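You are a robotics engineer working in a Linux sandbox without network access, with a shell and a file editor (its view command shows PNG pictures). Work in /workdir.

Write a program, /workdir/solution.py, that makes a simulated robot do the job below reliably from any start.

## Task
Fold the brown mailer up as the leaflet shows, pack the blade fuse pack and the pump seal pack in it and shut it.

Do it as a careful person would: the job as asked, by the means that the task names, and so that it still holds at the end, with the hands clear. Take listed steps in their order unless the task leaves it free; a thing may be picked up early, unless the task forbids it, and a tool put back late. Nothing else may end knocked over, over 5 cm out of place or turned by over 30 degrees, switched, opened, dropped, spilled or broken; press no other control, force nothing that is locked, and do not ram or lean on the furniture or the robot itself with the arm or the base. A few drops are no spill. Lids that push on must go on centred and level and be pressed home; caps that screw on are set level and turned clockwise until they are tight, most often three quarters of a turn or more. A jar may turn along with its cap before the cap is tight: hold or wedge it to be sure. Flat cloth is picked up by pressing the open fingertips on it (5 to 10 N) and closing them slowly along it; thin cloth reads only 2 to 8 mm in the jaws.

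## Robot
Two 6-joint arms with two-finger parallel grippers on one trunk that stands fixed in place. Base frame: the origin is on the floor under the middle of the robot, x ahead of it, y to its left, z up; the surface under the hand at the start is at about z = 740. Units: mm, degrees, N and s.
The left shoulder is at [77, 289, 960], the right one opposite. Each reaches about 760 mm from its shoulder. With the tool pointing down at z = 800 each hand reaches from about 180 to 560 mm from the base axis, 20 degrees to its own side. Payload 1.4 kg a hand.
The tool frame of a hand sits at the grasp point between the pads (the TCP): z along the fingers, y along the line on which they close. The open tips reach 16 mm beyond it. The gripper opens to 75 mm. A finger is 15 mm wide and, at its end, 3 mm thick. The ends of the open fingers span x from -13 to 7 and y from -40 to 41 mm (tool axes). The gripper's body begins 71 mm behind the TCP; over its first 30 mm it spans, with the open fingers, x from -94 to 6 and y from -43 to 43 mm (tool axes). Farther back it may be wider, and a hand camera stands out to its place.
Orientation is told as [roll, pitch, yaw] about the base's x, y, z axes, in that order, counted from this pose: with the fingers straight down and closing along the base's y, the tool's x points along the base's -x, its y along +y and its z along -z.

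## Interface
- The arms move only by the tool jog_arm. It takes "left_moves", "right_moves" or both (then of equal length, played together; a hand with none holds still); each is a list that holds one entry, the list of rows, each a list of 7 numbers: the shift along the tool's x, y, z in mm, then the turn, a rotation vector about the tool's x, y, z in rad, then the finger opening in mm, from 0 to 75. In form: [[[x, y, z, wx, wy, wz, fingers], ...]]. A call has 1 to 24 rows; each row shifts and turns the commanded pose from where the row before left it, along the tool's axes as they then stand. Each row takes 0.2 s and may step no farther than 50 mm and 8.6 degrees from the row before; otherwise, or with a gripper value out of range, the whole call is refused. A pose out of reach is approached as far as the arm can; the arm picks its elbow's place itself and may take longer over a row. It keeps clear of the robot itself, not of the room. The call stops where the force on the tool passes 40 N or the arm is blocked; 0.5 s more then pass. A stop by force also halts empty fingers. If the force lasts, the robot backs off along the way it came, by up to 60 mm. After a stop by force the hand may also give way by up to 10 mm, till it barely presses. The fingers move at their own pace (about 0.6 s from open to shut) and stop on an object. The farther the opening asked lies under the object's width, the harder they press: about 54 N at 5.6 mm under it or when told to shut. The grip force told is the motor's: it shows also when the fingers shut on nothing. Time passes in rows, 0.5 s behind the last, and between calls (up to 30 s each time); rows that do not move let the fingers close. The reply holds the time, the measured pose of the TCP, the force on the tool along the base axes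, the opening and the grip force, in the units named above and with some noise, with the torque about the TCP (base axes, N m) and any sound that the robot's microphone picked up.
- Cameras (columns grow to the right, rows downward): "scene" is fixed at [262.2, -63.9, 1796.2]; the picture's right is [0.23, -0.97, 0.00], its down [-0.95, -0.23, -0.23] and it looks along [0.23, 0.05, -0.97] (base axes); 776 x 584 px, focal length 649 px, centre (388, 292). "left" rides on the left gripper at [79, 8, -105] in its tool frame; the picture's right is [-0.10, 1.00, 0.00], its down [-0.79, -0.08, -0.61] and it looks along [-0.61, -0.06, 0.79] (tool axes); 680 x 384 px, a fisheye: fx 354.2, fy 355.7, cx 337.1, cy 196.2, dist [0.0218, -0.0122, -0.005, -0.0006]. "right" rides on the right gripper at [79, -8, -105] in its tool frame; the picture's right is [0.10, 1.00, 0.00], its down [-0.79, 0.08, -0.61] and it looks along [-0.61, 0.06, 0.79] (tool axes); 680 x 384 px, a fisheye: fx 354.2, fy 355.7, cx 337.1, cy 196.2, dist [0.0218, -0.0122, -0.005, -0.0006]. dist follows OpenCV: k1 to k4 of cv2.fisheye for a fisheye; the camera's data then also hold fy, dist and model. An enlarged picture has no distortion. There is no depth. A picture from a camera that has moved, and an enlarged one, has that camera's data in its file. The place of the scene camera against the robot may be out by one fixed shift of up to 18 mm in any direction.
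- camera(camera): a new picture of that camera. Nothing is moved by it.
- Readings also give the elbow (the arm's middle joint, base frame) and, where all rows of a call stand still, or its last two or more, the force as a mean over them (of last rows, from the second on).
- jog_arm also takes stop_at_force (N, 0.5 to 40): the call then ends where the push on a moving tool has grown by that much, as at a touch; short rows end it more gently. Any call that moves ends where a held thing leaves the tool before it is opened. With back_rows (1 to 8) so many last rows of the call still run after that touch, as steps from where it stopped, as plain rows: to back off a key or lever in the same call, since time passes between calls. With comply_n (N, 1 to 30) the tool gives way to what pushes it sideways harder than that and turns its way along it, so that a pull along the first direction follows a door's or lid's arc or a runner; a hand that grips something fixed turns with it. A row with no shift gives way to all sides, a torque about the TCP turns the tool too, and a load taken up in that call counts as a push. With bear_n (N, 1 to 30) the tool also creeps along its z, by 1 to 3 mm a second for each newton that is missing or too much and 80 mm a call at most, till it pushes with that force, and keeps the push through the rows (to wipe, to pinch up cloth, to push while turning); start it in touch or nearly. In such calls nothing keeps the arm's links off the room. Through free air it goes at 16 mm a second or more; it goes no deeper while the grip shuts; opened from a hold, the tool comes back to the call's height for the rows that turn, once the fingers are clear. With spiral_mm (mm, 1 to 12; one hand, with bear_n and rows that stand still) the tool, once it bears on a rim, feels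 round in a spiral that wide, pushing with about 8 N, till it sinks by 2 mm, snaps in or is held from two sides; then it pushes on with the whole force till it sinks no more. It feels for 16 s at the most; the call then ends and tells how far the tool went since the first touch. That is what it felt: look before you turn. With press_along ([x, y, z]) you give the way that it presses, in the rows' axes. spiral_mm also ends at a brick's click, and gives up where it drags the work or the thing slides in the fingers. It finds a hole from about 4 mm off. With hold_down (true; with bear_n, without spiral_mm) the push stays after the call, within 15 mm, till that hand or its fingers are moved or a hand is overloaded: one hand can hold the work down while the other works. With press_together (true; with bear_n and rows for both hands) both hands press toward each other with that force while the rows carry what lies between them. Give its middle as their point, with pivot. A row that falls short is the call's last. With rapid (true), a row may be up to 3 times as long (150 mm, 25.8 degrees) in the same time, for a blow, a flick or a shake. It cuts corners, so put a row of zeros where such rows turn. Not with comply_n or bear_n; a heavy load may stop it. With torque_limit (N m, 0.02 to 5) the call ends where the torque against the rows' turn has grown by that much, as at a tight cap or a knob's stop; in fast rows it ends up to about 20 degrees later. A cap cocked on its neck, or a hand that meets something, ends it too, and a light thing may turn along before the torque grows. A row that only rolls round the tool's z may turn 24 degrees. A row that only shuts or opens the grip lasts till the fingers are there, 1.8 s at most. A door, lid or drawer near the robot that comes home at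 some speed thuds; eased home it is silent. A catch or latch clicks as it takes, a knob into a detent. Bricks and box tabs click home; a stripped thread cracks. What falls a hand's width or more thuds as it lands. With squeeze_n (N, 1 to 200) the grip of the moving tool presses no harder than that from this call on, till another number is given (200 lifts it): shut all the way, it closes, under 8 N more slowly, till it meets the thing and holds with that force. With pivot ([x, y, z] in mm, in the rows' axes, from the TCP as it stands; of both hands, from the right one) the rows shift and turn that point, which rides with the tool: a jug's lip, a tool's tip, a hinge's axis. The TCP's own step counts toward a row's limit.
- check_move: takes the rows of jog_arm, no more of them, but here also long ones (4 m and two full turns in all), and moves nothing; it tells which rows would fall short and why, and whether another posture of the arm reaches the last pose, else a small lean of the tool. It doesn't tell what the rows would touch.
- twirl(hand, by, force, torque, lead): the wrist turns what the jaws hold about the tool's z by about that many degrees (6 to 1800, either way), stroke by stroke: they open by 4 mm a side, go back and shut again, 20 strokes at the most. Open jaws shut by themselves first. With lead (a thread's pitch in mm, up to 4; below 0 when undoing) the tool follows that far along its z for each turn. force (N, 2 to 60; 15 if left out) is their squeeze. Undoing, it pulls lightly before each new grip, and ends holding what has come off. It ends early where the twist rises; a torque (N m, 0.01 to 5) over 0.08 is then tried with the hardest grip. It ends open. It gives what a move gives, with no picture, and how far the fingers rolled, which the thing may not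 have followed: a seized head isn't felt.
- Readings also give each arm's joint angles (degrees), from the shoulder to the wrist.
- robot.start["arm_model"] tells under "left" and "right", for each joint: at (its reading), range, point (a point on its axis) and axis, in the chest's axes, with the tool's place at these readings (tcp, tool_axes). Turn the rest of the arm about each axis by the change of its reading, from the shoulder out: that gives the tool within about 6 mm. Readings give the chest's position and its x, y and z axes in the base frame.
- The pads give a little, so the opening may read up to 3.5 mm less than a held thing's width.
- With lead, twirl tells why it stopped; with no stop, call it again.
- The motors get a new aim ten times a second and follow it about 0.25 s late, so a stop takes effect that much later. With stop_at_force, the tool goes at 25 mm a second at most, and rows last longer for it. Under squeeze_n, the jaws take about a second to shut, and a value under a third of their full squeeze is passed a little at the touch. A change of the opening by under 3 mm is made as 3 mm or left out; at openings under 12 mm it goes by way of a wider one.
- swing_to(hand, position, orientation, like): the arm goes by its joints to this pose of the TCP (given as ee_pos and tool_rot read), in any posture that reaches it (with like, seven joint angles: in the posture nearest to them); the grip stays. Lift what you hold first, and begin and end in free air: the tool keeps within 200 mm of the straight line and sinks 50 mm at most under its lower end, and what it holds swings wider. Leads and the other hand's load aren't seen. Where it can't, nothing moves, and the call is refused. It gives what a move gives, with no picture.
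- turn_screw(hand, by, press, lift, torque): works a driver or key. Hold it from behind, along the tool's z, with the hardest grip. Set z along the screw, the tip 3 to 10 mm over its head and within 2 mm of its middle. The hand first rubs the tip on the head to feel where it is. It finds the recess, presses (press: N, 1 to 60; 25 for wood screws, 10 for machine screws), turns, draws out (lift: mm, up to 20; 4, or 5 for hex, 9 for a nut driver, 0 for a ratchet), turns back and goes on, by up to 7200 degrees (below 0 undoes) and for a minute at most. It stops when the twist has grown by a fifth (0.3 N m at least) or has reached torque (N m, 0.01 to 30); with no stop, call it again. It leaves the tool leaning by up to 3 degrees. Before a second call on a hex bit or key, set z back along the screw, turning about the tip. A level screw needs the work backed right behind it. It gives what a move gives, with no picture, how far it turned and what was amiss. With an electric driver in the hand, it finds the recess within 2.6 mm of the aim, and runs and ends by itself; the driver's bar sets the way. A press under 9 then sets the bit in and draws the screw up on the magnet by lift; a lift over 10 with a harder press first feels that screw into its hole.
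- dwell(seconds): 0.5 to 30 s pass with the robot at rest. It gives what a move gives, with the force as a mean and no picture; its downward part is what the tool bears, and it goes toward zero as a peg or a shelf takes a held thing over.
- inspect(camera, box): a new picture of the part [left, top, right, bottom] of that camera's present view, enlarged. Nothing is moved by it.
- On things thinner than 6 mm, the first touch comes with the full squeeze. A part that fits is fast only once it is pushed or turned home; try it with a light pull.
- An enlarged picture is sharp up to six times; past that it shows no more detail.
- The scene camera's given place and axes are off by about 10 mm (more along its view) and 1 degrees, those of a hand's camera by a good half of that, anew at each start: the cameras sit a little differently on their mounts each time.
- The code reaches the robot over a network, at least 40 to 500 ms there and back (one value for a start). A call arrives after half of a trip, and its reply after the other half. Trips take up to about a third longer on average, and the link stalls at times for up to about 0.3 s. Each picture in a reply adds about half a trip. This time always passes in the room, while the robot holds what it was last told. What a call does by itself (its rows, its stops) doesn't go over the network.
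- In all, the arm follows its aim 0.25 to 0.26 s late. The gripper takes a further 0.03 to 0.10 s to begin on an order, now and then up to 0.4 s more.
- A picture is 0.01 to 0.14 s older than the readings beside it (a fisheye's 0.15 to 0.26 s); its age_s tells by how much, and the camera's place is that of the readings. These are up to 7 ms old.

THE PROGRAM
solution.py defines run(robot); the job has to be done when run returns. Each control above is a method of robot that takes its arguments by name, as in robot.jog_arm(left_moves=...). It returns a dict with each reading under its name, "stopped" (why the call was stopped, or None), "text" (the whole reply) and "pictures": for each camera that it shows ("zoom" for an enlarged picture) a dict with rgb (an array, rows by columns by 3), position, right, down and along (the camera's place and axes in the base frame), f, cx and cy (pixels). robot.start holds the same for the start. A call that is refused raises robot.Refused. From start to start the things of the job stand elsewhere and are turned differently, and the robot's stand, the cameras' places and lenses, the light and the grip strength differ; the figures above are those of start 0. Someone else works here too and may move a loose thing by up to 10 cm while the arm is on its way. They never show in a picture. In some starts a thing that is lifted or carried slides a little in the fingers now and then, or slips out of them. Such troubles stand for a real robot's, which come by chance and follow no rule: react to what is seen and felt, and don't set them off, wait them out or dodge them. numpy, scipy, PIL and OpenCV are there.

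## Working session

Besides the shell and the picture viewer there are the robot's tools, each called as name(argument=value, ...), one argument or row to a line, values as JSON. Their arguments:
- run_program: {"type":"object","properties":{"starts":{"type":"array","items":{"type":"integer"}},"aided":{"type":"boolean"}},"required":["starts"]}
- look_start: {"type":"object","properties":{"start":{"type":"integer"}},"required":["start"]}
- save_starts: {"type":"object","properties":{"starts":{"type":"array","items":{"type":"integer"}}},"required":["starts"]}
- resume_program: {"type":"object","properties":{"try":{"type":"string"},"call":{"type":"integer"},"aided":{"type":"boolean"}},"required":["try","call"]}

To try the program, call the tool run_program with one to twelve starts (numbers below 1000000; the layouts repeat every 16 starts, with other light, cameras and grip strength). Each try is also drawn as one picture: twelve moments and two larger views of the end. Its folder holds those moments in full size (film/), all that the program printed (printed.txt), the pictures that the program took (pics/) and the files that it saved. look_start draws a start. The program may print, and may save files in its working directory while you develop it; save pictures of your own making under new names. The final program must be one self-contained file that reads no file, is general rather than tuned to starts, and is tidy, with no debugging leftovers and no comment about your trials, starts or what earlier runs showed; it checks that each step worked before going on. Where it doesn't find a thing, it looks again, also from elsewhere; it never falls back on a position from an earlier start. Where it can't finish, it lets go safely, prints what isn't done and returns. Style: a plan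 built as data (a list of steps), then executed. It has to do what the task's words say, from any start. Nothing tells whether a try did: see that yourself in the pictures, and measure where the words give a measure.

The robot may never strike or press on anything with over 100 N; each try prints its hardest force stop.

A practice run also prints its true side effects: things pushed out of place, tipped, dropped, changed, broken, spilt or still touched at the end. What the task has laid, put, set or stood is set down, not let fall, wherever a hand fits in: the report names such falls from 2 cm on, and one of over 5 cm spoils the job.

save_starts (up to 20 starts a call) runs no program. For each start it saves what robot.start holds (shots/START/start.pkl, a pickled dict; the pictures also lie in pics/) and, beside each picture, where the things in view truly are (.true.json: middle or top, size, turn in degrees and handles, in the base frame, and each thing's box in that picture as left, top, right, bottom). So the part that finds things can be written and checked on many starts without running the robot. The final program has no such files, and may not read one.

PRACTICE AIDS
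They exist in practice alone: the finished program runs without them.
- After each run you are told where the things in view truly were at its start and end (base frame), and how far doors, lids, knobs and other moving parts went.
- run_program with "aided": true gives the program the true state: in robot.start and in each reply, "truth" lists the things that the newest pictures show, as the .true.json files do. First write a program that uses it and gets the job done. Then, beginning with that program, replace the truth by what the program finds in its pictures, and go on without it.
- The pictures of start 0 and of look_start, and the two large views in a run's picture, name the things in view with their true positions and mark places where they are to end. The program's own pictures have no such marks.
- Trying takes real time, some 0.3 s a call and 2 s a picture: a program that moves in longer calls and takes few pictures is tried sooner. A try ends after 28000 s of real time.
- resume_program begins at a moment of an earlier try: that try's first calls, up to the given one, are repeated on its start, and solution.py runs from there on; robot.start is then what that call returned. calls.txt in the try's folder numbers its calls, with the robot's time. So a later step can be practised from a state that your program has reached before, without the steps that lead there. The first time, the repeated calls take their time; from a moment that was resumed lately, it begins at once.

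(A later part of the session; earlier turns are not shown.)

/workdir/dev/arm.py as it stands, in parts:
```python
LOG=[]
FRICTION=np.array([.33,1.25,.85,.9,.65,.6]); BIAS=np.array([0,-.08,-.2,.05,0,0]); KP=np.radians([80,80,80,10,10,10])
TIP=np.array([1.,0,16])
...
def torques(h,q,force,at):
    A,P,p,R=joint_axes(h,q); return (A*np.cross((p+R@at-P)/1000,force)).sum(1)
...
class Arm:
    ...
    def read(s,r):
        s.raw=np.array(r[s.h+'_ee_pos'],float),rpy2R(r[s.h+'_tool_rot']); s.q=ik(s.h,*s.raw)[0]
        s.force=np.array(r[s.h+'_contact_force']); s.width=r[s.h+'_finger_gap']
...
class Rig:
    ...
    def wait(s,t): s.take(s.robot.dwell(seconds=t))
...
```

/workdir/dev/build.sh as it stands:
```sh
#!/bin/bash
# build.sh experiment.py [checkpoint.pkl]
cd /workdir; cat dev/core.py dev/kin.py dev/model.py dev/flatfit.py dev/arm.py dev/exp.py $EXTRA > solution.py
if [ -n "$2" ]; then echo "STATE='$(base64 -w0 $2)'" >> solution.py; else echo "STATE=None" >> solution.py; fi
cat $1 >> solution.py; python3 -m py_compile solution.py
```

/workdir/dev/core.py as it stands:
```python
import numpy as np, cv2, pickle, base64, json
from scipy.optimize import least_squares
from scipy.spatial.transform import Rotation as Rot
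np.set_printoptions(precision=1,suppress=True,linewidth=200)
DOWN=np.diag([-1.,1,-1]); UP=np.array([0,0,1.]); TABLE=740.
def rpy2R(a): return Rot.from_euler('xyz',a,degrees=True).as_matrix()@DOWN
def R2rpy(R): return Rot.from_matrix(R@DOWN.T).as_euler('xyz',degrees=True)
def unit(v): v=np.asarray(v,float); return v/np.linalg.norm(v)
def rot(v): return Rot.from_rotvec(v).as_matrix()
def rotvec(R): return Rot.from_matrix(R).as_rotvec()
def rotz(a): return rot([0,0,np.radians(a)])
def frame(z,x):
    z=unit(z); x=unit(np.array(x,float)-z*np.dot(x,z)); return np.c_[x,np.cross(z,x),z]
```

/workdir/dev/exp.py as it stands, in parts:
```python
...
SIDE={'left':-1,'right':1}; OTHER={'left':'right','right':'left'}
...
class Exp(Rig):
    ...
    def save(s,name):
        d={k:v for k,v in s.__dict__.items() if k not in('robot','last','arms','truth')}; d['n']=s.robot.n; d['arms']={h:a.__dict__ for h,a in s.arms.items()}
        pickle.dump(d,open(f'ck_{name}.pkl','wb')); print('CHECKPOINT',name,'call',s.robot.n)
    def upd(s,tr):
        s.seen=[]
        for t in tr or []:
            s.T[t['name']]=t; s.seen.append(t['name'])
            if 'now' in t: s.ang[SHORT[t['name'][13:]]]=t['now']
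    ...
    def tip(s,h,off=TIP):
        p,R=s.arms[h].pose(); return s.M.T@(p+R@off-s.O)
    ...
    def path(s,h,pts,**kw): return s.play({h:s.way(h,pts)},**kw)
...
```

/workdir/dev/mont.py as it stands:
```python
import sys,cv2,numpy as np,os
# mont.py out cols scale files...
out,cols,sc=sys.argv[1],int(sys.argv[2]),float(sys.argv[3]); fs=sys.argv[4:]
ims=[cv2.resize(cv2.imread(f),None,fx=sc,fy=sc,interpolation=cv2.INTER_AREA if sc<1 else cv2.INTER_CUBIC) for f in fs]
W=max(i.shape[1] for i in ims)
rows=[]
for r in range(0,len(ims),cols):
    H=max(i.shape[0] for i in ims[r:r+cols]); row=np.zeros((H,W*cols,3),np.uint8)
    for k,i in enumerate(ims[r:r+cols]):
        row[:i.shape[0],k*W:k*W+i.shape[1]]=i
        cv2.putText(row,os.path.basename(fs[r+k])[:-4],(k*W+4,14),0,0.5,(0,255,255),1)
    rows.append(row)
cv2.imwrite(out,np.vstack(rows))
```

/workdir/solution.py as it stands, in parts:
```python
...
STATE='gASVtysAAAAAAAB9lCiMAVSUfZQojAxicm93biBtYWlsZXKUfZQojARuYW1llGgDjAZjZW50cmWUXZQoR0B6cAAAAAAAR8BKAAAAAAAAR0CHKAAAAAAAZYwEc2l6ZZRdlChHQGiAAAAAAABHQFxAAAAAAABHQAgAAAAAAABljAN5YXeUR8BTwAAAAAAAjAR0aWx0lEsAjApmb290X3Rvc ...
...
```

resume_program(
  try="010_start12",
  call=25,
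  aided=true,
)

```text
start 12: the program ran to its end; ended at 74 s after 18 calls; force stops 0; side effects: spares box is still touched; picture: runs/015_start12/film.png
truly, at the start (base frame, mm): brown mailer middle [423.0, -52.0, 741.0], turned -79.0 degrees; blade fuse pack middle [403.0, 315.0, 749.0], turned -10.0 degrees; brown mailer inside top [427.0, -51.0, 743.0], turned -79.0 degrees; pump seal pack middle [416.0, -358.0, 749.0], turned -89.0 degrees; brown mailer right front ear middle [360.0, -186.0, 741.0], turned to -0.0 degrees (shut 90.0, open 0.0); brown mailer left front ear middle [316.0, 50.0, 741.0], turned to -0.0 degrees (shut 90.0, open 0.0); brown mailer left wall top middle [393.0, 110.0, 741.0], turned to 0.0 degrees (shut 90.0, open 0.0); brown mailer left outer wall middle [399.0, 76.0, 741.0], turned to -0.0 degrees (shut 90.0, open 0.0); brown mailer left inner wall middle [386.0, 144.0, 741.0], turned to 0.0 degrees (shut 90.0, open 0.0); brown mailer right outer wall middle [447.0, -180.0, 741.0], turned to -0.0 degrees (shut 90.0, open 0.0); brown mailer right wall top middle [454.0, -214.0, 741.0], turned to 0.0 degrees (shut 90.0, open 0.0); brown mailer front wall middle [337.0, -68.0, 741.0], turned to 0.0 degrees (shut 90.0, open 0.0); brown mailer right inner wall middle [460.0, -248.0, 741.0], turned to 0.0 degrees (shut 90.0, open 0.0); brown mailer left back ear middle [486.0, 82.0, 741.0], turned to 0.0 degrees (shut 90.0, open 0.0); brown mailer right back ear middle [531.0, -154.0, 741.0], turned to 0.0 degrees (shut 90.0, open 0.0); brown mailer back wall middle [510.0, -35.0, 741.0], turned to -0.0 degrees (shut 90.0, open 0.0)
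truly, at the end (base frame, mm): brown mailer middle [425.0, -52.0, 741.0], turned -79.0 degrees; blade fuse pack middle [403.0, 315.0, 749.0], turned -10.0 degrees; brown mailer inside top [429.0, -51.0, 743.0], turned -79.0 degrees; pump seal pack middle [416.0, -358.0, 749.0], turned -89.0 degrees; brown mailer left outer wall middle [399.0, 76.0, 742.0], turned to 0.0 degrees (shut 90.0, open 0.0); brown mailer right front ear middle [364.0, -186.0, 742.0], turned to 0.0 degrees (shut 90.0, open 0.0); brown mailer left back ear middle [486.0, 83.0, 742.0], turned to 0.0 degrees (shut 90.0, open 0.0); brown mailer back wall middle [511.0, -34.0, 742.0], turned to 0.0 degrees (shut 90.0, open 0.0); brown mailer front wall middle [339.0, -69.0, 742.0], turned to 1.2 degrees (shut 90.0, open 0.0); brown mailer right outer wall middle [450.0, -179.0, 742.0], turned to 0.0 degrees (shut 90.0, open 0.0); brown mailer left wall top middle [392.0, 110.0, 742.0], turned to -0.0 degrees (shut 90.0, open 0.0); brown mailer left front ear middle [316.0, 49.0, 742.0], turned to 0.0 degrees (shut 90.0, open 0.0); brown mailer right wall top middle [457.0, -213.0, 742.0], turned to 0.0 degrees (shut 90.0, open 0.0); brown mailer left inner wall middle [386.0, 144.0, 742.0], turned to -0.0 degrees (shut 90.0, open 0.0); brown mailer right inner wall middle [464.0, -247.0, 742.0], turned to 0.0 degrees (shut 90.0, open 0.0); brown mailer right back ear middle [533.0, -152.0, 742.0], turned to 0.0 degrees (shut 90.0, open 0.0)
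truly, parts that move: brown mailer right front ear turns from 90 (shut) to 0 (open) degrees: -0 at the start, -0 to -0 on the way, 0 at the end; brown mailer left front ear turns from 90 (shut) to 0 (open) degrees: -0 at the start, -0 to -0 on the way, 0 at the end; brown mailer left wall top turns from 90 (shut) to 0 (open) degrees: 0 at the start, 0 to 0 on the way, -0 at the end; brown mailer left outer wall turns from 90 (shut) to 0 (open) degrees: -0 at the start, -0 to -0 on the way, 0 at the end; brown mailer left inner wall turns from 90 (shut) to 0 (open) degrees: 0 at the start, 0 to 0 on the way, -0 at the end; brown mailer right outer wall turns from 90 (shut) to 0 (open) degrees: -0 at the start, -0 to -0 on the way, 0 at the end; brown mailer right wall top turns from 90 (shut) to 0 (open) degrees: 0 at the start, 0 to 0 on the way, 0 at the end; brown mailer front wall turns from 90 (shut) to 0 (open) degrees: 0 at the start, 0 to 1.2 on the way, 1.2 at the end
#31 down tip [  75.7 -124.4    2.4] F [-0.2 -1.3  7.3] |  | M 423 -52 741 -79 0 |
#32 P1.5 tip [  71.5 -117.7    4.8] F [ 0.1 -1.3 -1.4] |  | M 423 -52 741 -79 0 |
#33 P3 tip [  72.7 -117.3    2.8] F [ 0.9 -5.2  4.4] |  | M 423 -52 741 -79 0 |
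#34 P4.5 tip [  72.8 -117.1    2.8] F [-1.6 -3.3  5.9] |  | M 423 -52 741 -79 0 |
#35 P6 tip [  72.8 -116.7    3.1] F [-2.4 -4.8  6.7] |  | M 423 -52 741 -79 0 |
#36 edge tip [  72.8 -116.7    3.1] F [-2.4 -4.8  6.7] |  | M 423 -52 741 -79 0 |
#37 a1 tip [  73.2 -115.3    3.5] F [ 0.8 -7.5  1.3] |  | M 424 -52 741 -79 0 |
#38 a6 tip [ 69.1 -97.4  15.4] F [-0.8  0.1 -2.5] | F=1 | M 425 -52 741 -79 0 |
#39 a14 tip [ 65.9 -85.7  24.9] F [-0.1  0.2 -2.1] | F=1 | M 425 -52 741 -79 0 |
#41 a25 tip [ 66.8 -85.3  33.8] F [-0.2 -0.2 -2.8] | F=1 | M 425 -52 741 -79 0 |
#42 a38 tip [ 68.5 -83.9  41.6] F [-0.4 -0.5 -2.6] | F=1 | M 425 -52 741 -79 0 |
#43 a50 tip [ 70.1 -81.2  46.8] F [ 1.2 -4.3  0.8] | F=1 | M 425 -52 741 -79 0 |
```

```bash
cd /workdir; cat > /tmp/a.py <<'E'
exec(open('dev/core.py').read());exec(open('dev/kin.py').read());exec(open('dev/arm.py').read())
np.set_printoptions(precision=1)
L=pickle.load(open('runs/012_start12/log.pkl','rb'))
M=rotz(-79); prev={}
for h,q,qc,F,Mo,d in L:
    sd=1 if h=='right' else -1
    at=np.array([1,-38.5*sd,16]); J=np.array([torques(h,q,e,at) for e in np.eye(3)]).T
    dd=np.where(np.abs(q-prev.get(h,q))>.05,np.sign(q-prev.get(h,q)),0); prev[h]=q
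    t=KP*(qc-q-BIAS-FRICTION*dd); w=1/(KP*FRICTION*np.where(dd==0,1,.3))
    f=np.linalg.lstsq(J*w[:,None],t*w,rcond=None)[0]
    print(h[0],'f on work',f@M,'res',(t-J@f)*w,dd,'read',-F@M)
E
python3 /tmp/a.py | sed -n '4,16p;21,33p'; python3 dev/mont.py /tmp/m.png 2 1 runs/015_start12/pics/*.png
```

```text
r f on work [-0.7  0.6  1.7] res [ 0.   1.3 -1.5  1.4 -0.2 -3.1] [0. 0. 0. 0. 0. 0.] read [ 1.8  4.1 -0.6]
r f on work [-0.2  0.1  0.1] res [-0.3  0.1  1.  -0.9 -0.   2. ] [-1.  1. -1. -1. -1. -1.] read [ 2.5  3.7 -1.9]
r f on work [-0.8  0.3 -1.4] res [-0.3  0.9 -0.   0.3 -0.6 -0.6] [ 1.  1.  1. -1.  0.  1.] read [-1.7 -0.3 -4.2]
r f on work [-4.5 -0.8 -2.9] res [ 0.9 -0.3 -3.1  1.2  0.3 -2. ] [ 1. -1.  1. -1. -1.  1.] read [-7.3 -2.4 -0.5]
r f on work [-4.2 -0.3 -1.3] res [ 1.  -0.9 -2.2 -0.3  0.6  1.5] [ 1. -1.  1.  1.  1. -1.] read [-5.8 -3.5  1.9]
r f on work [-3.7  0.2 -0.9] res [ 0.5 -0.  -1.6  0.1  0.3  0.1] [ 1. -1.  1.  1.  1.  1.] read [-5.  -2.3  2. ]
r f on work [-3.8  0.1 -1.3] res [ 0.6 -0.5 -1.5  0.3  0.3 -0.3] [ 1. -1.  1.  1. -1.  1.] read [-5.7 -3.4  2.4]
r f on work [-4.3  0.7 -1.1] res [ 0.4 -0.6 -0.6 -0.1  0.8  1.5] [ 1. -1.  1.  1.  0.  0.] read [-5.8 -1.7  1.7]
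r f on work [-4.7 -0.5 -0.6] res [ 1.1 -1.2 -2.3  0.4  0.5 -0.5] [ 1. -1.  1. -1.  1.  1.] read [-5.6 -2.   1.3]
r f on work [-5.4  0.6 -1.8] res [ 0.9 -1.6 -1.  -0.9  0.6  2.5] [ 1. -1.  1. -1.  1.  1.] read [-6.7 -1.1  1.3]
r f on work [-6.1  1.1 -2.9] res [ 0.3 -0.5 -0.2 -0.5  0.3  1.4] [ 1. -1.  1. -1.  1.  1.] read [-8.1 -1.3 -1.6]
r f on work [-6.1  0.9 -5. ] res [-0.1  0.8 -0.6  0.5 -0.6 -1.1] [ 1. -1.  1. -1.  0.  1.] read [-7.8 -1.7 -4. ]
r f on work [ 0.  -1.4 -1.4] res [ 0.8 -0.4 -2.2  1.4  0.2 -3.2] [-1.  1. -1.  1. -1. -1.] read [ 2.9  3.6 -1.5]
r f on work [  1.3   1.  -15.3] res [ 0.6 -0.3  0.1  0.   0.  -0.2] [ 0.  1.  1. -1.  1. -1.] read [ -0.6   2.2 -19. ]
l f on work [-0.9 -1.6  1.7] res [ 0.7  0.8 -8.9  3.2 -2.2 -9.2] [-1.  1.  1. -1. -1. -1.] read [ 0.5  3.8 -1. ]
l f on work [ 0.8 -0.1 -0. ] res [-0.1 -0.3  1.2 -0.2 -0.2 -0.4] [-1.  1. -1. -1. -1. -1.] read [ 0.6  3.5 -3. ]
l f on work [ 1.2  0.2 -1.3] res [-0.3  0.8  1.2 -0.3 -0.7 -1.4] [ 1.  1. -1. -1.  1.  1.] read [ 3.2  5.  -4.6]
l f on work [ 6.7  0.3 -3.3] res [ 0.2 -1.4  1.2 -0.5  1.5  4.2] [ 1.  1. -1. -1. -1.  1.] read [ 8.1  4.3 -4. ]
l f on work [ 5.3  0.  -0.9] res [ 0.2 -1.   0.   0.9 -0.3 -1.5] [-1. -1.  1.  0.  1.  1.] read [ 2.1 -4.4  3.6]
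l f on work [ 5.7 -0.2 -1.2] res [ 0.4 -1.5 -1.6  0.7  0.5  0.4] [ 1. -1.  1.  1.  1.  0.] read [ 4.8 -3.9  3.1]
l f on work [ 5.3 -0.4 -1.1] res [ 0.6 -2.1 -1.9  0.4  2.3  5.2] [ 1. -1.  1.  1.  1. -1.] read [ 4.3 -2.6  2.3]
l f on work [ 5.2 -0.1 -1.3] res [ 0.4 -2.4  0.3  0.3  0.2 -0.5] [ 1. -1. -1.  1.  1.  1.] read [4.5 0.  3.1]
l f on work [ 5.4  0.1 -1.4] res [ 0.3 -2.2  1.5 -0.2  0.5  0.7] [ 1. -1. -1.  1.  1.  1.] read [ 4.4 -0.3  2.8]
l f on work [ 5.7  0.  -1.3] res [ 0.5 -2.3 -0.5  0.2  1.   1.7] [ 1. -1.  0.  1.  1.  1.] read [4.7 0.7 2.1]
l f on work [ 7.   0.8 -1.2] res [ 0.4 -1.8 -0.5  0.2  1.   1.8] [ 1. -1.  0.  1.  1.  1.] read [ 5.5 -0.6  2.6]
l f on work [-1.6 -0.4  2.9] res [-0.3  0.8  0.9 -0.3 -1.  -2. ] [ 1. -1. -1. -1.  1.  1.] read [-1.6  0.4  2.7]
```

View /tmp/m.png

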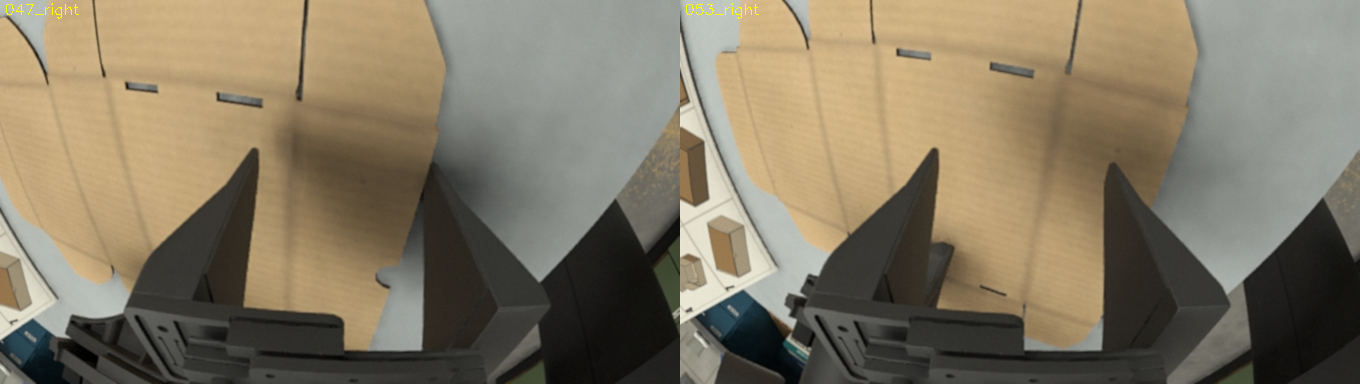

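```bash
cd /workdir; cat > dev/e9.py <<'E'
def run(robot):
    A=Exp(robot,STATE)
    h,el,v,f='right',29,-80,4
    sd=SIDE[h]; o=OTHER[h]; m=np.array([sd,1,1]); e=np.radians(el); off=np.array([1,-38.5*sd,16])
    A.to(o,[-50*sd,0,50],np.array([.6,0.1,-1])*m,[0,-1,0],g=0); A.to(o,[-50*sd,0,8],step=15); A.to(o,[-50*sd,0,-1],step=3,push=[0,0,-16])
    z=np.array([-np.cos(e),0,-np.sin(e)])*m; x=[0,-1,0]
    def to(u,w,**k): A.to(h,[u*sd,v,w],z,x,off=off,**k)
    def st(t,pic=None): A.st(t+f' tip {A.tip(h,off)} F {A.arms[h].force@A.M}',None,pic)
    to(158,40,g=75); to(158,8,step=10); to(156,0,step=2,push=[0,0,-1])
    to(147,0,step=2,push=[-f*sd,0,-1])
    for a in(4,8,14,22,32,45,60,75):
        r=np.radians(a); to(95+52*np.cos(r),52*np.sin(r),step=3,push=[-f*sd*np.cos(r),0,-f*np.sin(r)])
    st('top',h); to(165,55,step=12); st('rel',h)
    z=[-.6,0,-1]; off=TIP; v=-85
    to(170,40,g=0); to(160,8,step=10); A.save('ear')
    to(138,8,step=4); st('under'); to(128,25,step=4); st('up')
    for u,w in((95,38),(75,32),(60,22),(55,10)):
        to(110,35,step=6); to(u,w,step=4); st(f'push{u}'); to(110,35,step=4); st('back'); to(145,35,step=10); st('rel',h); A.wait(8); st('rel8')
    pickle.dump(LOG,open('log.pkl','wb'))
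E
dev/build.sh dev/e9.py runs/010_start12/ck_cal.pkl
```

```text
(no output)
```

resume_program(
  try="010_start12",
  call=25,
  aided=true,
)

```text
start 12: the program ran to its end; ended at 149 s after 46 calls; force stops 0; side effects: spares box is still touched; picture: runs/016_start12/film.png
truly, at the start (base frame, mm): brown mailer middle [423.0, -52.0, 741.0], turned -79.0 degrees; blade fuse pack middle [403.0, 315.0, 749.0], turned -10.0 degrees; brown mailer inside top [427.0, -51.0, 743.0], turned -79.0 degrees; pump seal pack middle [416.0, -358.0, 749.0], turned -89.0 degrees; brown mailer right front ear middle [360.0, -186.0, 741.0], turned to -0.0 degrees (shut 90.0, open 0.0); brown mailer left front ear middle [316.0, 50.0, 741.0], turned to -0.0 degrees (shut 90.0, open 0.0); brown mailer left wall top middle [393.0, 110.0, 741.0], turned to 0.0 degrees (shut 90.0, open 0.0); brown mailer left outer wall middle [399.0, 76.0, 741.0], turned to -0.0 degrees (shut 90.0, open 0.0); brown mailer left inner wall middle [386.0, 144.0, 741.0], turned to 0.0 degrees (shut 90.0, open 0.0); brown mailer right outer wall middle [447.0, -180.0, 741.0], turned to -0.0 degrees (shut 90.0, open 0.0); brown mailer right wall top middle [454.0, -214.0, 741.0], turned to 0.0 degrees (shut 90.0, open 0.0); brown mailer front wall middle [337.0, -68.0, 741.0], turned to 0.0 degrees (shut 90.0, open 0.0); brown mailer right inner wall middle [460.0, -248.0, 741.0], turned to 0.0 degrees (shut 90.0, open 0.0); brown mailer left back ear middle [486.0, 82.0, 741.0], turned to 0.0 degrees (shut 90.0, open 0.0); brown mailer right back ear middle [531.0, -154.0, 741.0], turned to 0.0 degrees (shut 90.0, open 0.0); brown mailer back wall middle [510.0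, -35.0, 741.0], turned to -0.0 degrees (shut 90.0, open 0.0)
truly, at the end (base frame, mm): brown mailer middle [423.0, -52.0, 741.0], turned -79.0 degrees; blade fuse pack middle [403.0, 315.0, 749.0], turned -10.0 degrees; brown mailer inside top [427.0, -51.0, 743.0], turned -79.0 degrees; pump seal pack middle [416.0, -358.0, 749.0], turned -89.0 degrees; brown mailer right front ear middle [356.0, -162.0, 767.0], turned to 90.0 degrees (shut 90.0, open 0.0); brown mailer left outer wall middle [399.0, 76.0, 741.0], turned to 0.0 degrees (shut 90.0, open 0.0); brown mailer right wall top middle [454.0, -214.0, 741.0], turned to -0.0 degrees (shut 90.0, open 0.0); brown mailer right outer wall middle [448.0, -180.0, 741.0], turned to -0.0 degrees (shut 90.0, open 0.0); brown mailer left front ear middle [316.0, 50.0, 741.0], turned to 0.0 degrees (shut 90.0, open 0.0); brown mailer front wall middle [337.0, -68.0, 741.0], turned to 0.0 degrees (shut 90.0, open 0.0); brown mailer left wall top middle [393.0, 110.0, 741.0], turned to -0.0 degrees (shut 90.0, open 0.0); brown mailer left back ear middle [486.0, 82.0, 741.0], turned to 0.0 degrees (shut 90.0, open 0.0); brown mailer right inner wall middle [460.0, -248.0, 741.0], turned to 0.0 degrees (shut 90.0, open 0.0); brown mailer back wall middle [510.0, -36.0, 741.0], turned to 0.0 degrees (shut 90.0, open 0.0); brown mailer left inner wall middle [386.0, 143.0, 741.0], turned to -0.0 degrees (shut 90.0, open 0.0); brown mailer right back ear middle [531.0, -154.0, 742.0], turned to -0.0 degrees (shut 90.0, open 0.0)
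truly, parts that move: brown mailer right front ear turns from 90 (shut) to 0 (open) degrees: -0 at the start, -0 to 172 on the way, 90 at the end; brown mailer left front ear turns from 90 (shut) to 0 (open) degrees: -0 at the start, -0 to -0 on the way, 0 at the end; brown mailer left wall top turns from 90 (shut) to 0 (open) degrees: 0 at the start, 0 to 0 on the way, -0 at the end; brown mailer left outer wall turns from 90 (shut) to 0 (open) degrees: -0 at the start, -0 to -0 on the way, 0 at the end; brown mailer left inner wall turns from 90 (shut) to 0 (open) degrees: 0 at the start, 0 to 0 on the way, -0 at the end; brown mailer right outer wall turns from 90 (shut) to 0 (open) degrees: -0 at the start, -0 to -0 on the way, -0 at the end; brown mailer right wall top turns from 90 (shut) to 0 (open) degrees: 0 at the start, 0 to 0 on the way, -0 at the end; brown mailer front wall turns from 90 (shut) to 0 (open) degrees: 0 at the start, 0 to 0.1 on the way, 0 at the end
#41 top tip [116.2 -83.2  49.9] F [6.2 2.1 4.4] | eFR=66 | M 423 -52 741 -79 0 |
#43 rel tip [165.2 -78.2  55.1] F [-2.7 -3.9  1.5] | eFR=32 | M 423 -52 741 -79 0 |
CHECKPOINT ear call 45
#46 under tip [137.8 -85.9   5.8] F [ 1.4  2.7 -2.4] | eFR=32 | M 423 -52 741 -79 0 |
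#47 up tip [127.1 -89.   23.1] F [ 1.9  3.2 -2.8] | eFR=47 | M 423 -52 741 -79 0 |
#49 push95 tip [ 98.  -86.3  35.7] F [ 1.9  3.5 -1.9] | eFR=89 | M 423 -52 741 -79 0 |
#50 back tip [111.4 -86.   34.1] F [-1.2 -3.8 -0.1] | eFR=68 | M 423 -52 741 -79 0 |
#52 rel tip [146.8 -85.1  34.8] F [-1.  -3.5  1.9] | eFR=43 | M 423 -52 741 -79 0 |
#53 rel8 tip [147.2 -85.4  34.9] F [-1.9 -3.6  1.8] | eFR=43 | M 423 -52 741 -79 0 |
#55 push75 tip [ 77.  -84.4  31.5] F [ 2.1  3.5 -1.4] | eFR=124 | M 423 -52 741 -79 0 |
#56 back tip [110.4 -87.5  36.1] F [-1.6 -3.9  1.4] | eFR=71 | M 423 -52 741 -79 0 |
#58 rel tip [144.7 -86.5  35.9] F [-1.5 -3.6  1.8] | eFR=64 | M 423 -52 741 -79 0 |
#59 rel8 tip [145.7 -86.5  35.9] F [-1.3 -3.3  1.7] | eFR=64 | M 423 -52 741 -79 0 |
#61 push60 tip [ 63.3 -85.8  21.1] F [2.3 0.2 3.2] | eFR=152 | M 423 -52 741 -79 0 |
#62 back tip [109.2 -86.5  37.4] F [-1.6 -0.2 -3. ] | eFR=78 | M 423 -52 741 -79 0 |
#64 rel tip [145.1 -85.3  37.3] F [-1.3 -4.2  1.2] | eFR=78 | M 423 -52 741 -79 0 |
#65 rel8 tip [145.7 -86.   37.5] F [-1.  -3.9  0.7] | eFR=78 | M 423 -52 741 -79 0 |
#67 push55 tip [ 58.9 -86.2   9.9] F [2.6 1.3 4.1] | eFR=172 | M 423 -52 741 -79 0 |
#68 back tip [111.1 -87.1  37.1] F [-1.2  0.3 -2.4] | eFR=90 | M 423 -52 741 -79 0 |
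#70 rel tip [145.4 -86.9  36.2] F [-1.2 -3.6  1.7] | eFR=90 | M 423 -52 741 -79 0 |
#71 rel8 tip [146.2 -87.3  36. ] F [-0.8 -3.3  1.7] | eFR=90 | M 423 -52 741 -79 0 |
```

```bash
cd /workdir
sed -i 's/012_start12/016_start12/; s/at=np.array(\[1,-38.5\*sd,16\])/at=TIP/' /tmp/a.py; python3 /tmp/a.py | tail -21
cat > dev/e10.py <<'E'
def run(robot):
    A=Exp(robot,STATE); h='right'; z=[-.6,0,-1]; x=[0,-1,0]; v=-85
    def to(u,w,**k): A.to(h,[u,v,w],z,x,**k)
    def st(t,pic=None): A.st(t+f' tip {A.tip(h)}',None,pic)
    to(138,8,step=4); to(128,25,step=4); st('up',h)
    for hold in(0,0,0,25,0,0):
        A.path(h,[dict(tip=[110,v,35],step=8),dict(tip=[75,v,32],step=5)]); st('push')
        if hold: A.wait(hold); st('held')
        A.path(h,[dict(tip=[110,v,35],step=8),dict(tip=[145,v,35])]); st('rel')
    A.wait(30); st('30s')
    A.path(h,[dict(tip=[110,v,35],step=8),dict(tip=[75,v,32],step=5),dict(tip=[60,v,18]),dict(tip=[62,v,5],step=3,push=[0,0,-15])]); st('flat'); A.wait(5)
    A.path(h,[dict(tip=[62,v,20],step=4,push=None),dict(tip=[75,v,32],step=5),dict(tip=[110,v,35],step=8),dict(tip=[145,v,35])]); st('rel',h)
    A.path(h,[dict(tip=[130,v,75],step=15),dict(tip=[70,v,75]),dict(tip=[70,v,38])])
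    for u in(105,120,135):
        to(u,38 if u<130 else 20,step=5); st('reverse'); to(70,38,step=8); st('rel')
E
dev/build.sh dev/e10.py runs/016_start12/ck_ear.pkl
```

```text
r f on work [ 0.1 -0.6  0.2] res [ 0.1  1.1 -1.8  1.  -0.6 -3.9] [-1.  1. -1.  1.  1. -1.] read [ 2.8  3.8 -1.5]
r f on work [ 0.8  0.  -0.5] res [-0.1 -0.3  0.8 -0.5  1.   4.5] [ 1. -1.  1. -1.  1.  1.] read [-1.7 -3.9  1. ]
r f on work [0.3 0.5 3.1] res [-0.6  2.5 -1.6  0.5 -1.3 -4.1] [ 1.  1.  1. -1.  1.  1.] read [-1.   0.2 -1.9]
r f on work [0.4 0.1 0.9] res [ 0.1 -0.4  0.3 -0.1  0.2  0.7] [ 1. -1.  1. -1. -1.  1.] read [-1.4 -2.7  2.4]
r f on work [0.6 0.5 1.1] res [-0.1 -0.   0.2 -0.  -0.2 -0.4] [ 1. -1.  1.  1. -1.  1.] read [-1.9 -3.2  2.8]
r f on work [-0.6  0.2  0.6] res [ 0.3 -0.3 -0.3  0.1 -0.2 -0.7] [ 1. -1.  1. -1.  0.  1.] read [-2.1 -2.8  1.8]
r f on work [-1.  -0.3 -0.9] res [ 1.4 -1.  -2.2  0.4  0.9  0.7] [ 1. -1.  1. -1. -1.  1.] read [-1.9 -3.5  1.9]
r f on work [-0.2 -0.1  0.4] res [ 0.5  0.7 -1.7  0.3  0.1 -0.3] [-1.  1. -1.  1.  1. -1.] read [1.3 3.8 0.1]
r f on work [-0.9 -0.2 -1.4] res [ 0.8 -1.  -0.8  0.2 -0.1 -2. ] [-1.  1. -1.  1.  1. -1.] read [ 1.1  3.5 -1.9]
r f on work [-0.4 -0.1  0.1] res [ 0.2 -0.3 -0.3  0.   0.2  0.3] [ 1. -1.  1. -1. -1.  1.] read [-1.8 -3.4  1.7]
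r f on work [-0.6 -0.2 -0.3] res [ 0.3  0.  -0.8  0.1  0.2  0.3] [ 1. -1.  1. -1. -1.  1.] read [-2.1 -3.5  1.4]
r f on work [-0.2  0.5 -0.1] res [-0.3  0.7 -0.  -0.   0.   0.7] [-1.  1. -1.  1.  1. -1.] read [ 1.7  3.9 -1.4]
r f on work [ 0.1 -0.   0.2] res [ 0.4  1.4 -2.2  0.5 -0.6 -3. ] [-1.  1. -1.  1.  1. -1.] read [ 1.5  3.6 -1.8]
r f on work [ 0.2 -0.2  0.8] res [ 0.3  1.2 -2.   0.4 -0.2 -1.6] [ 1. -1.  1. -1. -1.  1.] read [-1.4 -2.8  1.5]
r f on work [-0.8 -0.4 -0.4] res [ 1.1  0.8 -3.7  0.6  0.2 -1.4] [ 1.  1.  1. -1.  1.  1.] read [-2.3 -0.2 -3.2]
r f on work [ 0.8  0.1 -0.9] res [-0.1  0.9 -0.7  0.1  0.2  0.7] [-1. -1. -1.  1. -1. -1.] read [1.6 0.2 3. ]
r f on work [-0.4  0.2 -1. ] res [-0.4  0.1  0.6  0.  -0.7 -1.9] [-1.  1. -1.  1.  1. -1.] read [ 1.3  4.2 -1.2]
r f on work [-0.1 -0.  -0. ] res [ 0.4  0.8 -1.6  0.3  0.1 -0.2] [ 1. -1.  1. -1. -1.  1.] read [-1.1 -3.5  1.4]
r f on work [-1.7 -0.3 -2. ] res [ 1.3 -0.5 -2.8  0.5  0.5 -0.7] [ 1.  1.  1. -1.  1.  1.] read [-2.6 -1.2 -4.1]
r f on work [-0.3  0.3 -0.8] res [-0.2  1.  -0.6  0.1  0.3  0.7] [-1. -1. -1.  1.  0. -1.] read [ 1.2 -0.3  2.4]
r f on work [-0.3  0.3 -0.3] res [ 0.   0.7 -0.7  0.2 -0.2 -0.9] [-1.  1. -1.  1.  1. -1.] read [ 1.2  3.6 -1.7]
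```

resume_program(
  try="016_start12",
  call=45,
  aided=true,
)

```text
start 12: the program ran to its end; ended at 202 s after 28 calls; force stops 0; side effects: spares box is still touched; picture: runs/017_start12/film.png
truly, at the start (base frame, mm): brown mailer middle [423.0, -52.0, 741.0], turned -79.0 degrees; blade fuse pack middle [403.0, 315.0, 749.0], turned -10.0 degrees; brown mailer inside top [427.0, -51.0, 743.0], turned -79.0 degrees; pump seal pack middle [416.0, -358.0, 749.0], turned -89.0 degrees; brown mailer right front ear middle [360.0, -186.0, 741.0], turned to -0.0 degrees (shut 90.0, open 0.0); brown mailer left front ear middle [316.0, 50.0, 741.0], turned to -0.0 degrees (shut 90.0, open 0.0); brown mailer left wall top middle [393.0, 110.0, 741.0], turned to 0.0 degrees (shut 90.0, open 0.0); brown mailer left outer wall middle [399.0, 76.0, 741.0], turned to -0.0 degrees (shut 90.0, open 0.0); brown mailer left inner wall middle [386.0, 144.0, 741.0], turned to 0.0 degrees (shut 90.0, open 0.0); brown mailer right outer wall middle [447.0, -180.0, 741.0], turned to -0.0 degrees (shut 90.0, open 0.0); brown mailer right wall top middle [454.0, -214.0, 741.0], turned to 0.0 degrees (shut 90.0, open 0.0); brown mailer front wall middle [337.0, -68.0, 741.0], turned to 0.0 degrees (shut 90.0, open 0.0); brown mailer right inner wall middle [460.0, -248.0, 741.0], turned to 0.0 degrees (shut 90.0, open 0.0); brown mailer left back ear middle [486.0, 82.0, 741.0], turned to 0.0 degrees (shut 90.0, open 0.0); brown mailer right back ear middle [531.0, -154.0, 741.0], turned to 0.0 degrees (shut 90.0, open 0.0); brown mailer back wall middle [510.0, -35.0, 741.0], turned to -0.0 degrees (shut 90.0, open 0.0)
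truly, at the end (base frame, mm): brown mailer middle [423.0, -52.0, 741.0], turned -79.0 degrees; blade fuse pack middle [403.0, 315.0, 749.0], turned -10.0 degrees; brown mailer inside top [427.0, -52.0, 743.0], turned -79.0 degrees; pump seal pack middle [416.0, -358.0, 749.0], turned -89.0 degrees; brown mailer right front ear middle [359.0, -176.0, 762.0], turned to 54.9 degrees (shut 90.0, open 0.0); brown mailer left outer wall middle [399.0, 75.0, 741.0], turned to 0.0 degrees (shut 90.0, open 0.0); brown mailer front wall middle [337.0, -69.0, 742.0], turned to 0.0 degrees (shut 90.0, open 0.0); brown mailer left front ear middle [316.0, 49.0, 742.0], turned to 0.0 degrees (shut 90.0, open 0.0); brown mailer left wall top middle [393.0, 110.0, 741.0], turned to -0.0 degrees (shut 90.0, open 0.0); brown mailer left back ear middle [486.0, 82.0, 741.0], turned to 0.0 degrees (shut 90.0, open 0.0); brown mailer back wall middle [510.0, -36.0, 741.0], turned to 0.0 degrees (shut 90.0, open 0.0); brown mailer right outer wall middle [448.0, -180.0, 741.0], turned to -0.0 degrees (shut 90.0, open 0.0); brown mailer right wall top middle [454.0, -214.0, 741.0], turned to -0.0 degrees (shut 90.0, open 0.0); brown mailer left inner wall middle [387.0, 143.0, 741.0], turned to -0.0 degrees (shut 90.0, open 0.0); brown mailer right inner wall middle [460.0, -248.0, 741.0], turned to 0.0 degrees (shut 90.0, open 0.0); brown mailer right back ear middle [531.0, -154.0, 742.0], turned to -0.0 degrees (shut 90.0, open 0.0)
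truly, parts that move: brown mailer right front ear turns from 90 (shut) to 0 (open) degrees: -0 at the start, -0 to 172 on the way, 54.9 at the end; brown mailer left front ear turns from 90 (shut) to 0 (open) degrees: -0 at the start, -0 to -0 on the way, 0 at the end; brown mailer left wall top turns from 90 (shut) to 0 (open) degrees: 0 at the start, 0 to 0 on the way, -0 at the end; brown mailer left outer wall turns from 90 (shut) to 0 (open) degrees: -0 at the start, -0 to -0 on the way, 0 at the end; brown mailer left inner wall turns from 90 (shut) to 0 (open) degrees: 0 at the start, 0 to 0 on the way, -0 at the end; brown mailer right outer wall turns from 90 (shut) to 0 (open) degrees: -0 at the start, -0 to -0 on the way, -0 at the end; brown mailer right wall top turns from 90 (shut) to 0 (open) degrees: 0 at the start, 0 to 0 on the way, -0 at the end; brown mailer front wall turns from 90 (shut) to 0 (open) degrees: 0 at the start, 0 to 0.4 on the way, 0 at the end
#48 up tip [128.3 -87.1  22.7] | eFR=45 | M 423 -52 741 -79 0 |
#49 push tip [ 76.6 -84.4  30.4] | eFR=126 | M 423 -52 741 -79 0 |
#50 rel tip [144.5 -85.7  34.3] | eFR=63 | M 423 -52 741 -79 0 |
#51 push tip [ 76.6 -84.6  30.6] | eFR=126 | M 423 -52 741 -79 0 |
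#52 rel tip [145.  -85.8  36.2] | eFR=66 | M 423 -52 741 -79 0 |
#53 push tip [ 75.1 -86.   31.5] | eFR=127 | M 423 -52 741 -79 0 |
#54 rel tip [143.9 -85.3  36.1] | eFR=69 | M 423 -52 741 -79 0 |
#55 push tip [ 75.8 -84.1  33. ] | eFR=125 | M 423 -52 741 -79 0 |
#56 held tip [ 75.  -84.3  33.5] | eFR=126 | M 423 -52 741 -79 0 |
#57 rel tip [144.5 -85.7  36.2] | eFR=74 | M 423 -52 741 -79 0 |
#58 push tip [ 76.8 -84.5  31.8] | eFR=125 | M 423 -52 741 -79 0 |
#59 rel tip [143.6 -85.5  36.2] | eFR=74 | M 423 -52 741 -79 0 |
#60 push tip [ 75.2 -85.1  33.4] | eFR=125 | M 423 -52 741 -79 0 |
#61 rel tip [145.1 -84.4  36.8] | eFR=74 | M 423 -52 741 -79 0 |
#62 30s tip [146.4 -84.7  36.4] | eFR=74 | M 423 -52 741 -79 0 |
#63 flat tip [ 65.6 -87.2   6.9] | eFR=172 | M 423 -52 741 -79 0 |
#66 rel tip [144.1 -84.2  36.8] | eFR=102 | M 423 -52 741 -79 0 |
#68 reverse tip [103.2 -86.5  40.9] | eFR=67 | M 423 -52 741 -79 0 |
#69 rel tip [ 69.3 -85.   41.1] | eFR=82 | M 423 -52 741 -79 0 |
#70 reverse tip [118.7 -85.6  39.2] | eFR=52 | M 423 -52 741 -79 0 |
#71 rel tip [ 69.9 -84.4  38.9] | eFR=81 | M 423 -52 741 -79 0 |
#72 reverse tip [133.6 -85.2  22.2] | eFR=23 | M 423 -52 741 -79 0 |
#73 rel tip [ 69.6 -84.1  38. ] | eFR=55 | M 423 -52 741 -79 0 |
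```

```bash
cd /workdir
cat > dev/e11.py <<'E'
def run(robot):
    A=Exp(robot,STATE); o='left'; h='right'
    A.to(o,[-20,10,50],[.55,0,-1],[0,-1,0],g=0); A.to(o,[-20,10,8],step=15); A.to(o,[-20,10,0],step=3,push=[0,0,-18])
    for c,out,L,x,tilt,P,n in(([75,-56.5,0],[0,-1,0],63,[1,0,0],13,3,'F'),([75,-56.5,0],[0,-1,0],63,[1,0,0],32,3,'F'),([95,80,0],[1,0,0],52.6,[0,-1,0],13,3,'eBR'),([95,-80,0],[1,0,0],52.6,[0,-1,0],35,3,'eFR'),([168,0,0],[1,0,0],61.7,[0,-1,0],50,3,'iR')):
        c=np.array(c,float); out=np.array(out,float); t=np.radians(tilt); z=-UP*np.cos(t)-out*np.sin(t); R=frame(z,x); off=np.array([1,38*np.sign(R[:,1]@out),16]); log=[]
        def to(r,w,**k):
            A.to(h,c+out*r+UP*w,z,x,off=off,**k); A.upd(A.last.get('truth')); p=A.tip(h,off)-c; log.append(f'({p@out:.1f},{p[2]:.1f}|{A.ang.get(n,0):.1f})')
        to(L+4,50,g=75); to(L+4,8,step=10); to(L+4,-1,step=2); w0=A.tip(h,off)[2]; A.st('',None,h); log=log[2:]
        for f in(1.5,3,4): to(L,w0,step=2,push=-out*f-UP*3)
        L=(A.tip(h,off)-c)@out; A.st('',None,h)
        for w,N in((0,1.5),(0,0),(1,0),(2,0),(4,0),(7,0),(12,0),(20,0)):
            r=np.arcsin(w/L); to(L*np.cos(r),w0+w,step=1.5,push=-P*(out*np.cos(r)+UP*np.sin(r))-UP*N)
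        to(L+10,60); print(n,tilt,*log)
E
dev/build.sh dev/e11.py runs/010_start12/ck_cal.pkl
```

```text
(no output)
```

resume_program(
  try="010_start12",
  call=25,
  aided=true,
)

```text
start 12: the program ran to its end; ended at 151 s after 88 calls; force stops 0; side effects: spares box is still touched; picture: runs/018_start12/film.png
truly, at the start (base frame, mm): brown mailer middle [423.0, -52.0, 741.0], turned -79.0 degrees; blade fuse pack middle [403.0, 315.0, 749.0], turned -10.0 degrees; brown mailer inside top [427.0, -51.0, 743.0], turned -79.0 degrees; pump seal pack middle [416.0, -358.0, 749.0], turned -89.0 degrees; brown mailer right front ear middle [360.0, -186.0, 741.0], turned to -0.0 degrees (shut 90.0, open 0.0); brown mailer left front ear middle [316.0, 50.0, 741.0], turned to -0.0 degrees (shut 90.0, open 0.0); brown mailer left wall top middle [393.0, 110.0, 741.0], turned to 0.0 degrees (shut 90.0, open 0.0); brown mailer left outer wall middle [399.0, 76.0, 741.0], turned to -0.0 degrees (shut 90.0, open 0.0); brown mailer left inner wall middle [386.0, 144.0, 741.0], turned to 0.0 degrees (shut 90.0, open 0.0); brown mailer right outer wall middle [447.0, -180.0, 741.0], turned to -0.0 degrees (shut 90.0, open 0.0); brown mailer right wall top middle [454.0, -214.0, 741.0], turned to 0.0 degrees (shut 90.0, open 0.0); brown mailer front wall middle [337.0, -68.0, 741.0], turned to 0.0 degrees (shut 90.0, open 0.0); brown mailer right inner wall middle [460.0, -248.0, 741.0], turned to 0.0 degrees (shut 90.0, open 0.0); brown mailer left back ear middle [486.0, 82.0, 741.0], turned to 0.0 degrees (shut 90.0, open 0.0); brown mailer right back ear middle [531.0, -154.0, 741.0], turned to 0.0 degrees (shut 90.0, open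 0.0); brown mailer back wall middle [510.0, -35.0, 741.0], turned to -0.0 degrees (shut 90.0, open 0.0)
truly, at the end (base frame, mm): brown mailer middle [424.0, -52.0, 741.0], turned -79.0 degrees; blade fuse pack middle [403.0, 315.0, 749.0], turned -10.0 degrees; brown mailer inside top [428.0, -51.0, 743.0], turned -79.0 degrees; pump seal pack middle [416.0, -358.0, 749.0], turned -89.0 degrees; brown mailer back wall middle [510.0, -36.0, 741.0], turned to 0.0 degrees (shut 90.0, open 0.0); brown mailer right inner wall middle [461.0, -248.0, 742.0], turned to 0.0 degrees (shut 90.0, open 0.0); brown mailer left outer wall middle [399.0, 76.0, 742.0], turned to 0.0 degrees (shut 90.0, open 0.0); brown mailer front wall middle [337.0, -69.0, 742.0], turned to 0.0 degrees (shut 90.0, open 0.0); brown mailer right wall top middle [455.0, -214.0, 742.0], turned to 0.0 degrees (shut 90.0, open 0.0); brown mailer left back ear middle [486.0, 82.0, 742.0], turned to 0.0 degrees (shut 90.0, open 0.0); brown mailer right outer wall middle [448.0, -180.0, 741.0], turned to -0.0 degrees (shut 90.0, open 0.0); brown mailer left front ear middle [316.0, 49.0, 742.0], turned to 0.0 degrees (shut 90.0, open 0.0); brown mailer left wall top middle [393.0, 110.0, 742.0], turned to -0.0 degrees (shut 90.0, open 0.0); brown mailer right front ear middle [361.0, -186.0, 742.0], turned to 0.7 degrees (shut 90.0, open 0.0); brown mailer right back ear middle [531.0, -154.0, 742.0], turned to 0.0 degrees (shut 90.0, open 0.0); brown mailer lid middle [595.0, -19.0, 741.0], turned to -0.0 degrees (shut 90.0, open 0.0)
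truly, parts that move: brown mailer right front ear turns from 90 (shut) to 0 (open) degrees: -0 at the start, -0 to 4.1 on the way, 0.7 at the end; brown mailer left front ear turns from 90 (shut) to 0 (open) degrees: -0 at the start, -0 to -0 on the way, 0 at the end; brown mailer left wall top turns from 90 (shut) to 0 (open) degrees: 0 at the start, 0 to 0 on the way, -0 at the end; brown mailer left outer wall turns from 90 (shut) to 0 (open) degrees: -0 at the start, -0 to -0 on the way, 0 at the end; brown mailer left inner wall turns from 90 (shut) to 0 (open) degrees: 0 at the start, 0 to 0 on the way, -0 at the end; brown mailer right outer wall turns from 90 (shut) to 0 (open) degrees: -0 at the start, -0 to -0 on the way, -0 at the end; brown mailer right wall top turns from 90 (shut) to 0 (open) degrees: 0 at the start, 0 to 0 on the way, 0 at the end; brown mailer front wall turns from 90 (shut) to 0 (open) degrees: 0 at the start, 0 to 0 on the way, 0 at the end
-0.0) (32.6,16.3|0.0) (31.5,20.9|0.0) (29.8,27.3|0.0) (62.4,61.4|0.0)
#49  |  | M 423 -52 741 -79 0 |
#53  |  | M 424 -52 741 -79 0 |
F 32 (70.2,3.2|0.0) (64.2,4.7|0.0) (60.8,3.7|0.0) (60.9,3.8|0.0) (60.3,4.0|0.0) (60.5,3.8|0.0) (60.3,4.7|0.0) (45.4,14.9|-0.0) (41.7,19.0|0.0) (41.3,21.3|0.0) (42.5,25.4|0.0) (40.3,32.7|0.0) (65.4,65.0|0.0)
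IK! right [12.6 80.  13.8 85.7 77.   2.4] -6
IK! right [12.6 79.8 16.1 83.6 77.   2.4] -6
IK! right [12.6 77.4 28.6 73.5 77.   2.4] -3
IK! right [12.6 77.4 28.9 73.1 77.   2.4] -3
IK! right [12.6 77.8 29.9 71.8 77.   2.4] -3
#66  |  | M 424 -52 741 -79 0 |
IK! right [12.7 77.7 29.8 71.9 77.   2.5] -3
IK! right [13.  77.7 29.5 72.2 77.   2.8] -3
IK! right [13.  77.7 29.5 72.2 77.   2.8] -3
IK! right [13.  77.7 29.5 72.2 77.   2.8] -3
IK! right [13.  77.7 29.5 72.2 77.   2.8] -3
#70  |  | M 424 -52 741 -79 0 |
IK! right [13.2 77.7 29.5 72.2 77.   2.9] -3
IK! right [13.3 77.7 29.4 72.2 77.   3.1] -3
IK! right [13.3 77.7 29.4 72.2 77.   3.1] -3
IK! right [13.3 77.7 29.3 72.3 77.   3.1] -3
IK! right [13.3 77.6 29.2 72.5 77.   3.1] -3
IK! right [13.3 77.6 29.  72.7 77.   3.1] -3
IK! right [13.3 77.5 28.9 72.9 77.   3.1] -3
IK! right [13.3 77.5 28.7 73.1 77.   3.1] -3
IK! right [13.3 77.4 28.4 73.5 77.   3.1] -3
IK! right [13.3 77.4 28.2 73.7 77.   3.1] -4
IK! right [13.4 77.3 27.5 74.5 77.   3.2] -4
IK! right [13.5 77.3 27.2 74.8 77.   3.3] -4
IK! right [13.7 77.4 25.5 76.3 77.   3.5] -4
IK! right [13.2 78.  21.4 79.9 77.   3. ] -5
IK! right [12.2 78.9 13.8 86.9 77.   2. ] -7
eBR 13 (55.2,1.3|0.0) (54.1,1.5|0.0) (51.2,1.1|0.0) (50.4,1.1|0.0) (51.3,1.3|0.0) (50.3,1.7|0.0) (50.5,3.6|1.7) (50.4,3.4|1.8) (50.2,6.5|5.0) (49.8,10.1|9.0) (49.7,11.3|10.1) (49.0,13.8|13.3) (57.7,56.0|0.0)
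#83  |  | M 424 -52 741 -79 0 |
#87  |  | M 424 -52 741 -79 0 |
eFR 35 (57.4,2.1|0.0) (55.6,2.0|0.0) (51.7,2.4|-0.0) (50.9,2.5|-0.0) (51.4,2.8|0.0) (51.2,4.1|1.2) (51.1,4.1|1.2) (51.2,4.2|1.2) (51.0,7.1|4.1) (37.2,13.2|0.7) (36.6,18.6|0.7) (35.3,24.6|0.7) (59.6,60.8|0.7)
#100  | eFR=1 | M 424 -52 741 -79 0 |
#104  | eFR=1 | M 424 -52 741 -79 0 |
IK! right [-11.2  68.   46.1  89.5  44.5 -31.4] -1
   >> right hand out of reach, approached as far as the arm can: row 3 (row 3: joint 4 at its end (1 is at the shoulder); short by 9.0 mm and 0.0 degrees)
iR 50 (65.8,2.5|-0.0) (65.2,2.4|-0.0) (63.1,2.4|-0.0) (60.6,2.3|0.0) (60.8,2.7|0.0) (60.6,2.9|0.0) (60.6,3.2|0.0) (58.6,6.1|0.0) (44.5,9.2|0.0) (45.7,10.1|0.0) (44.8,14.0|0.0) (44.0,20.1|0.0) (65.1,54.1|0.0)
```

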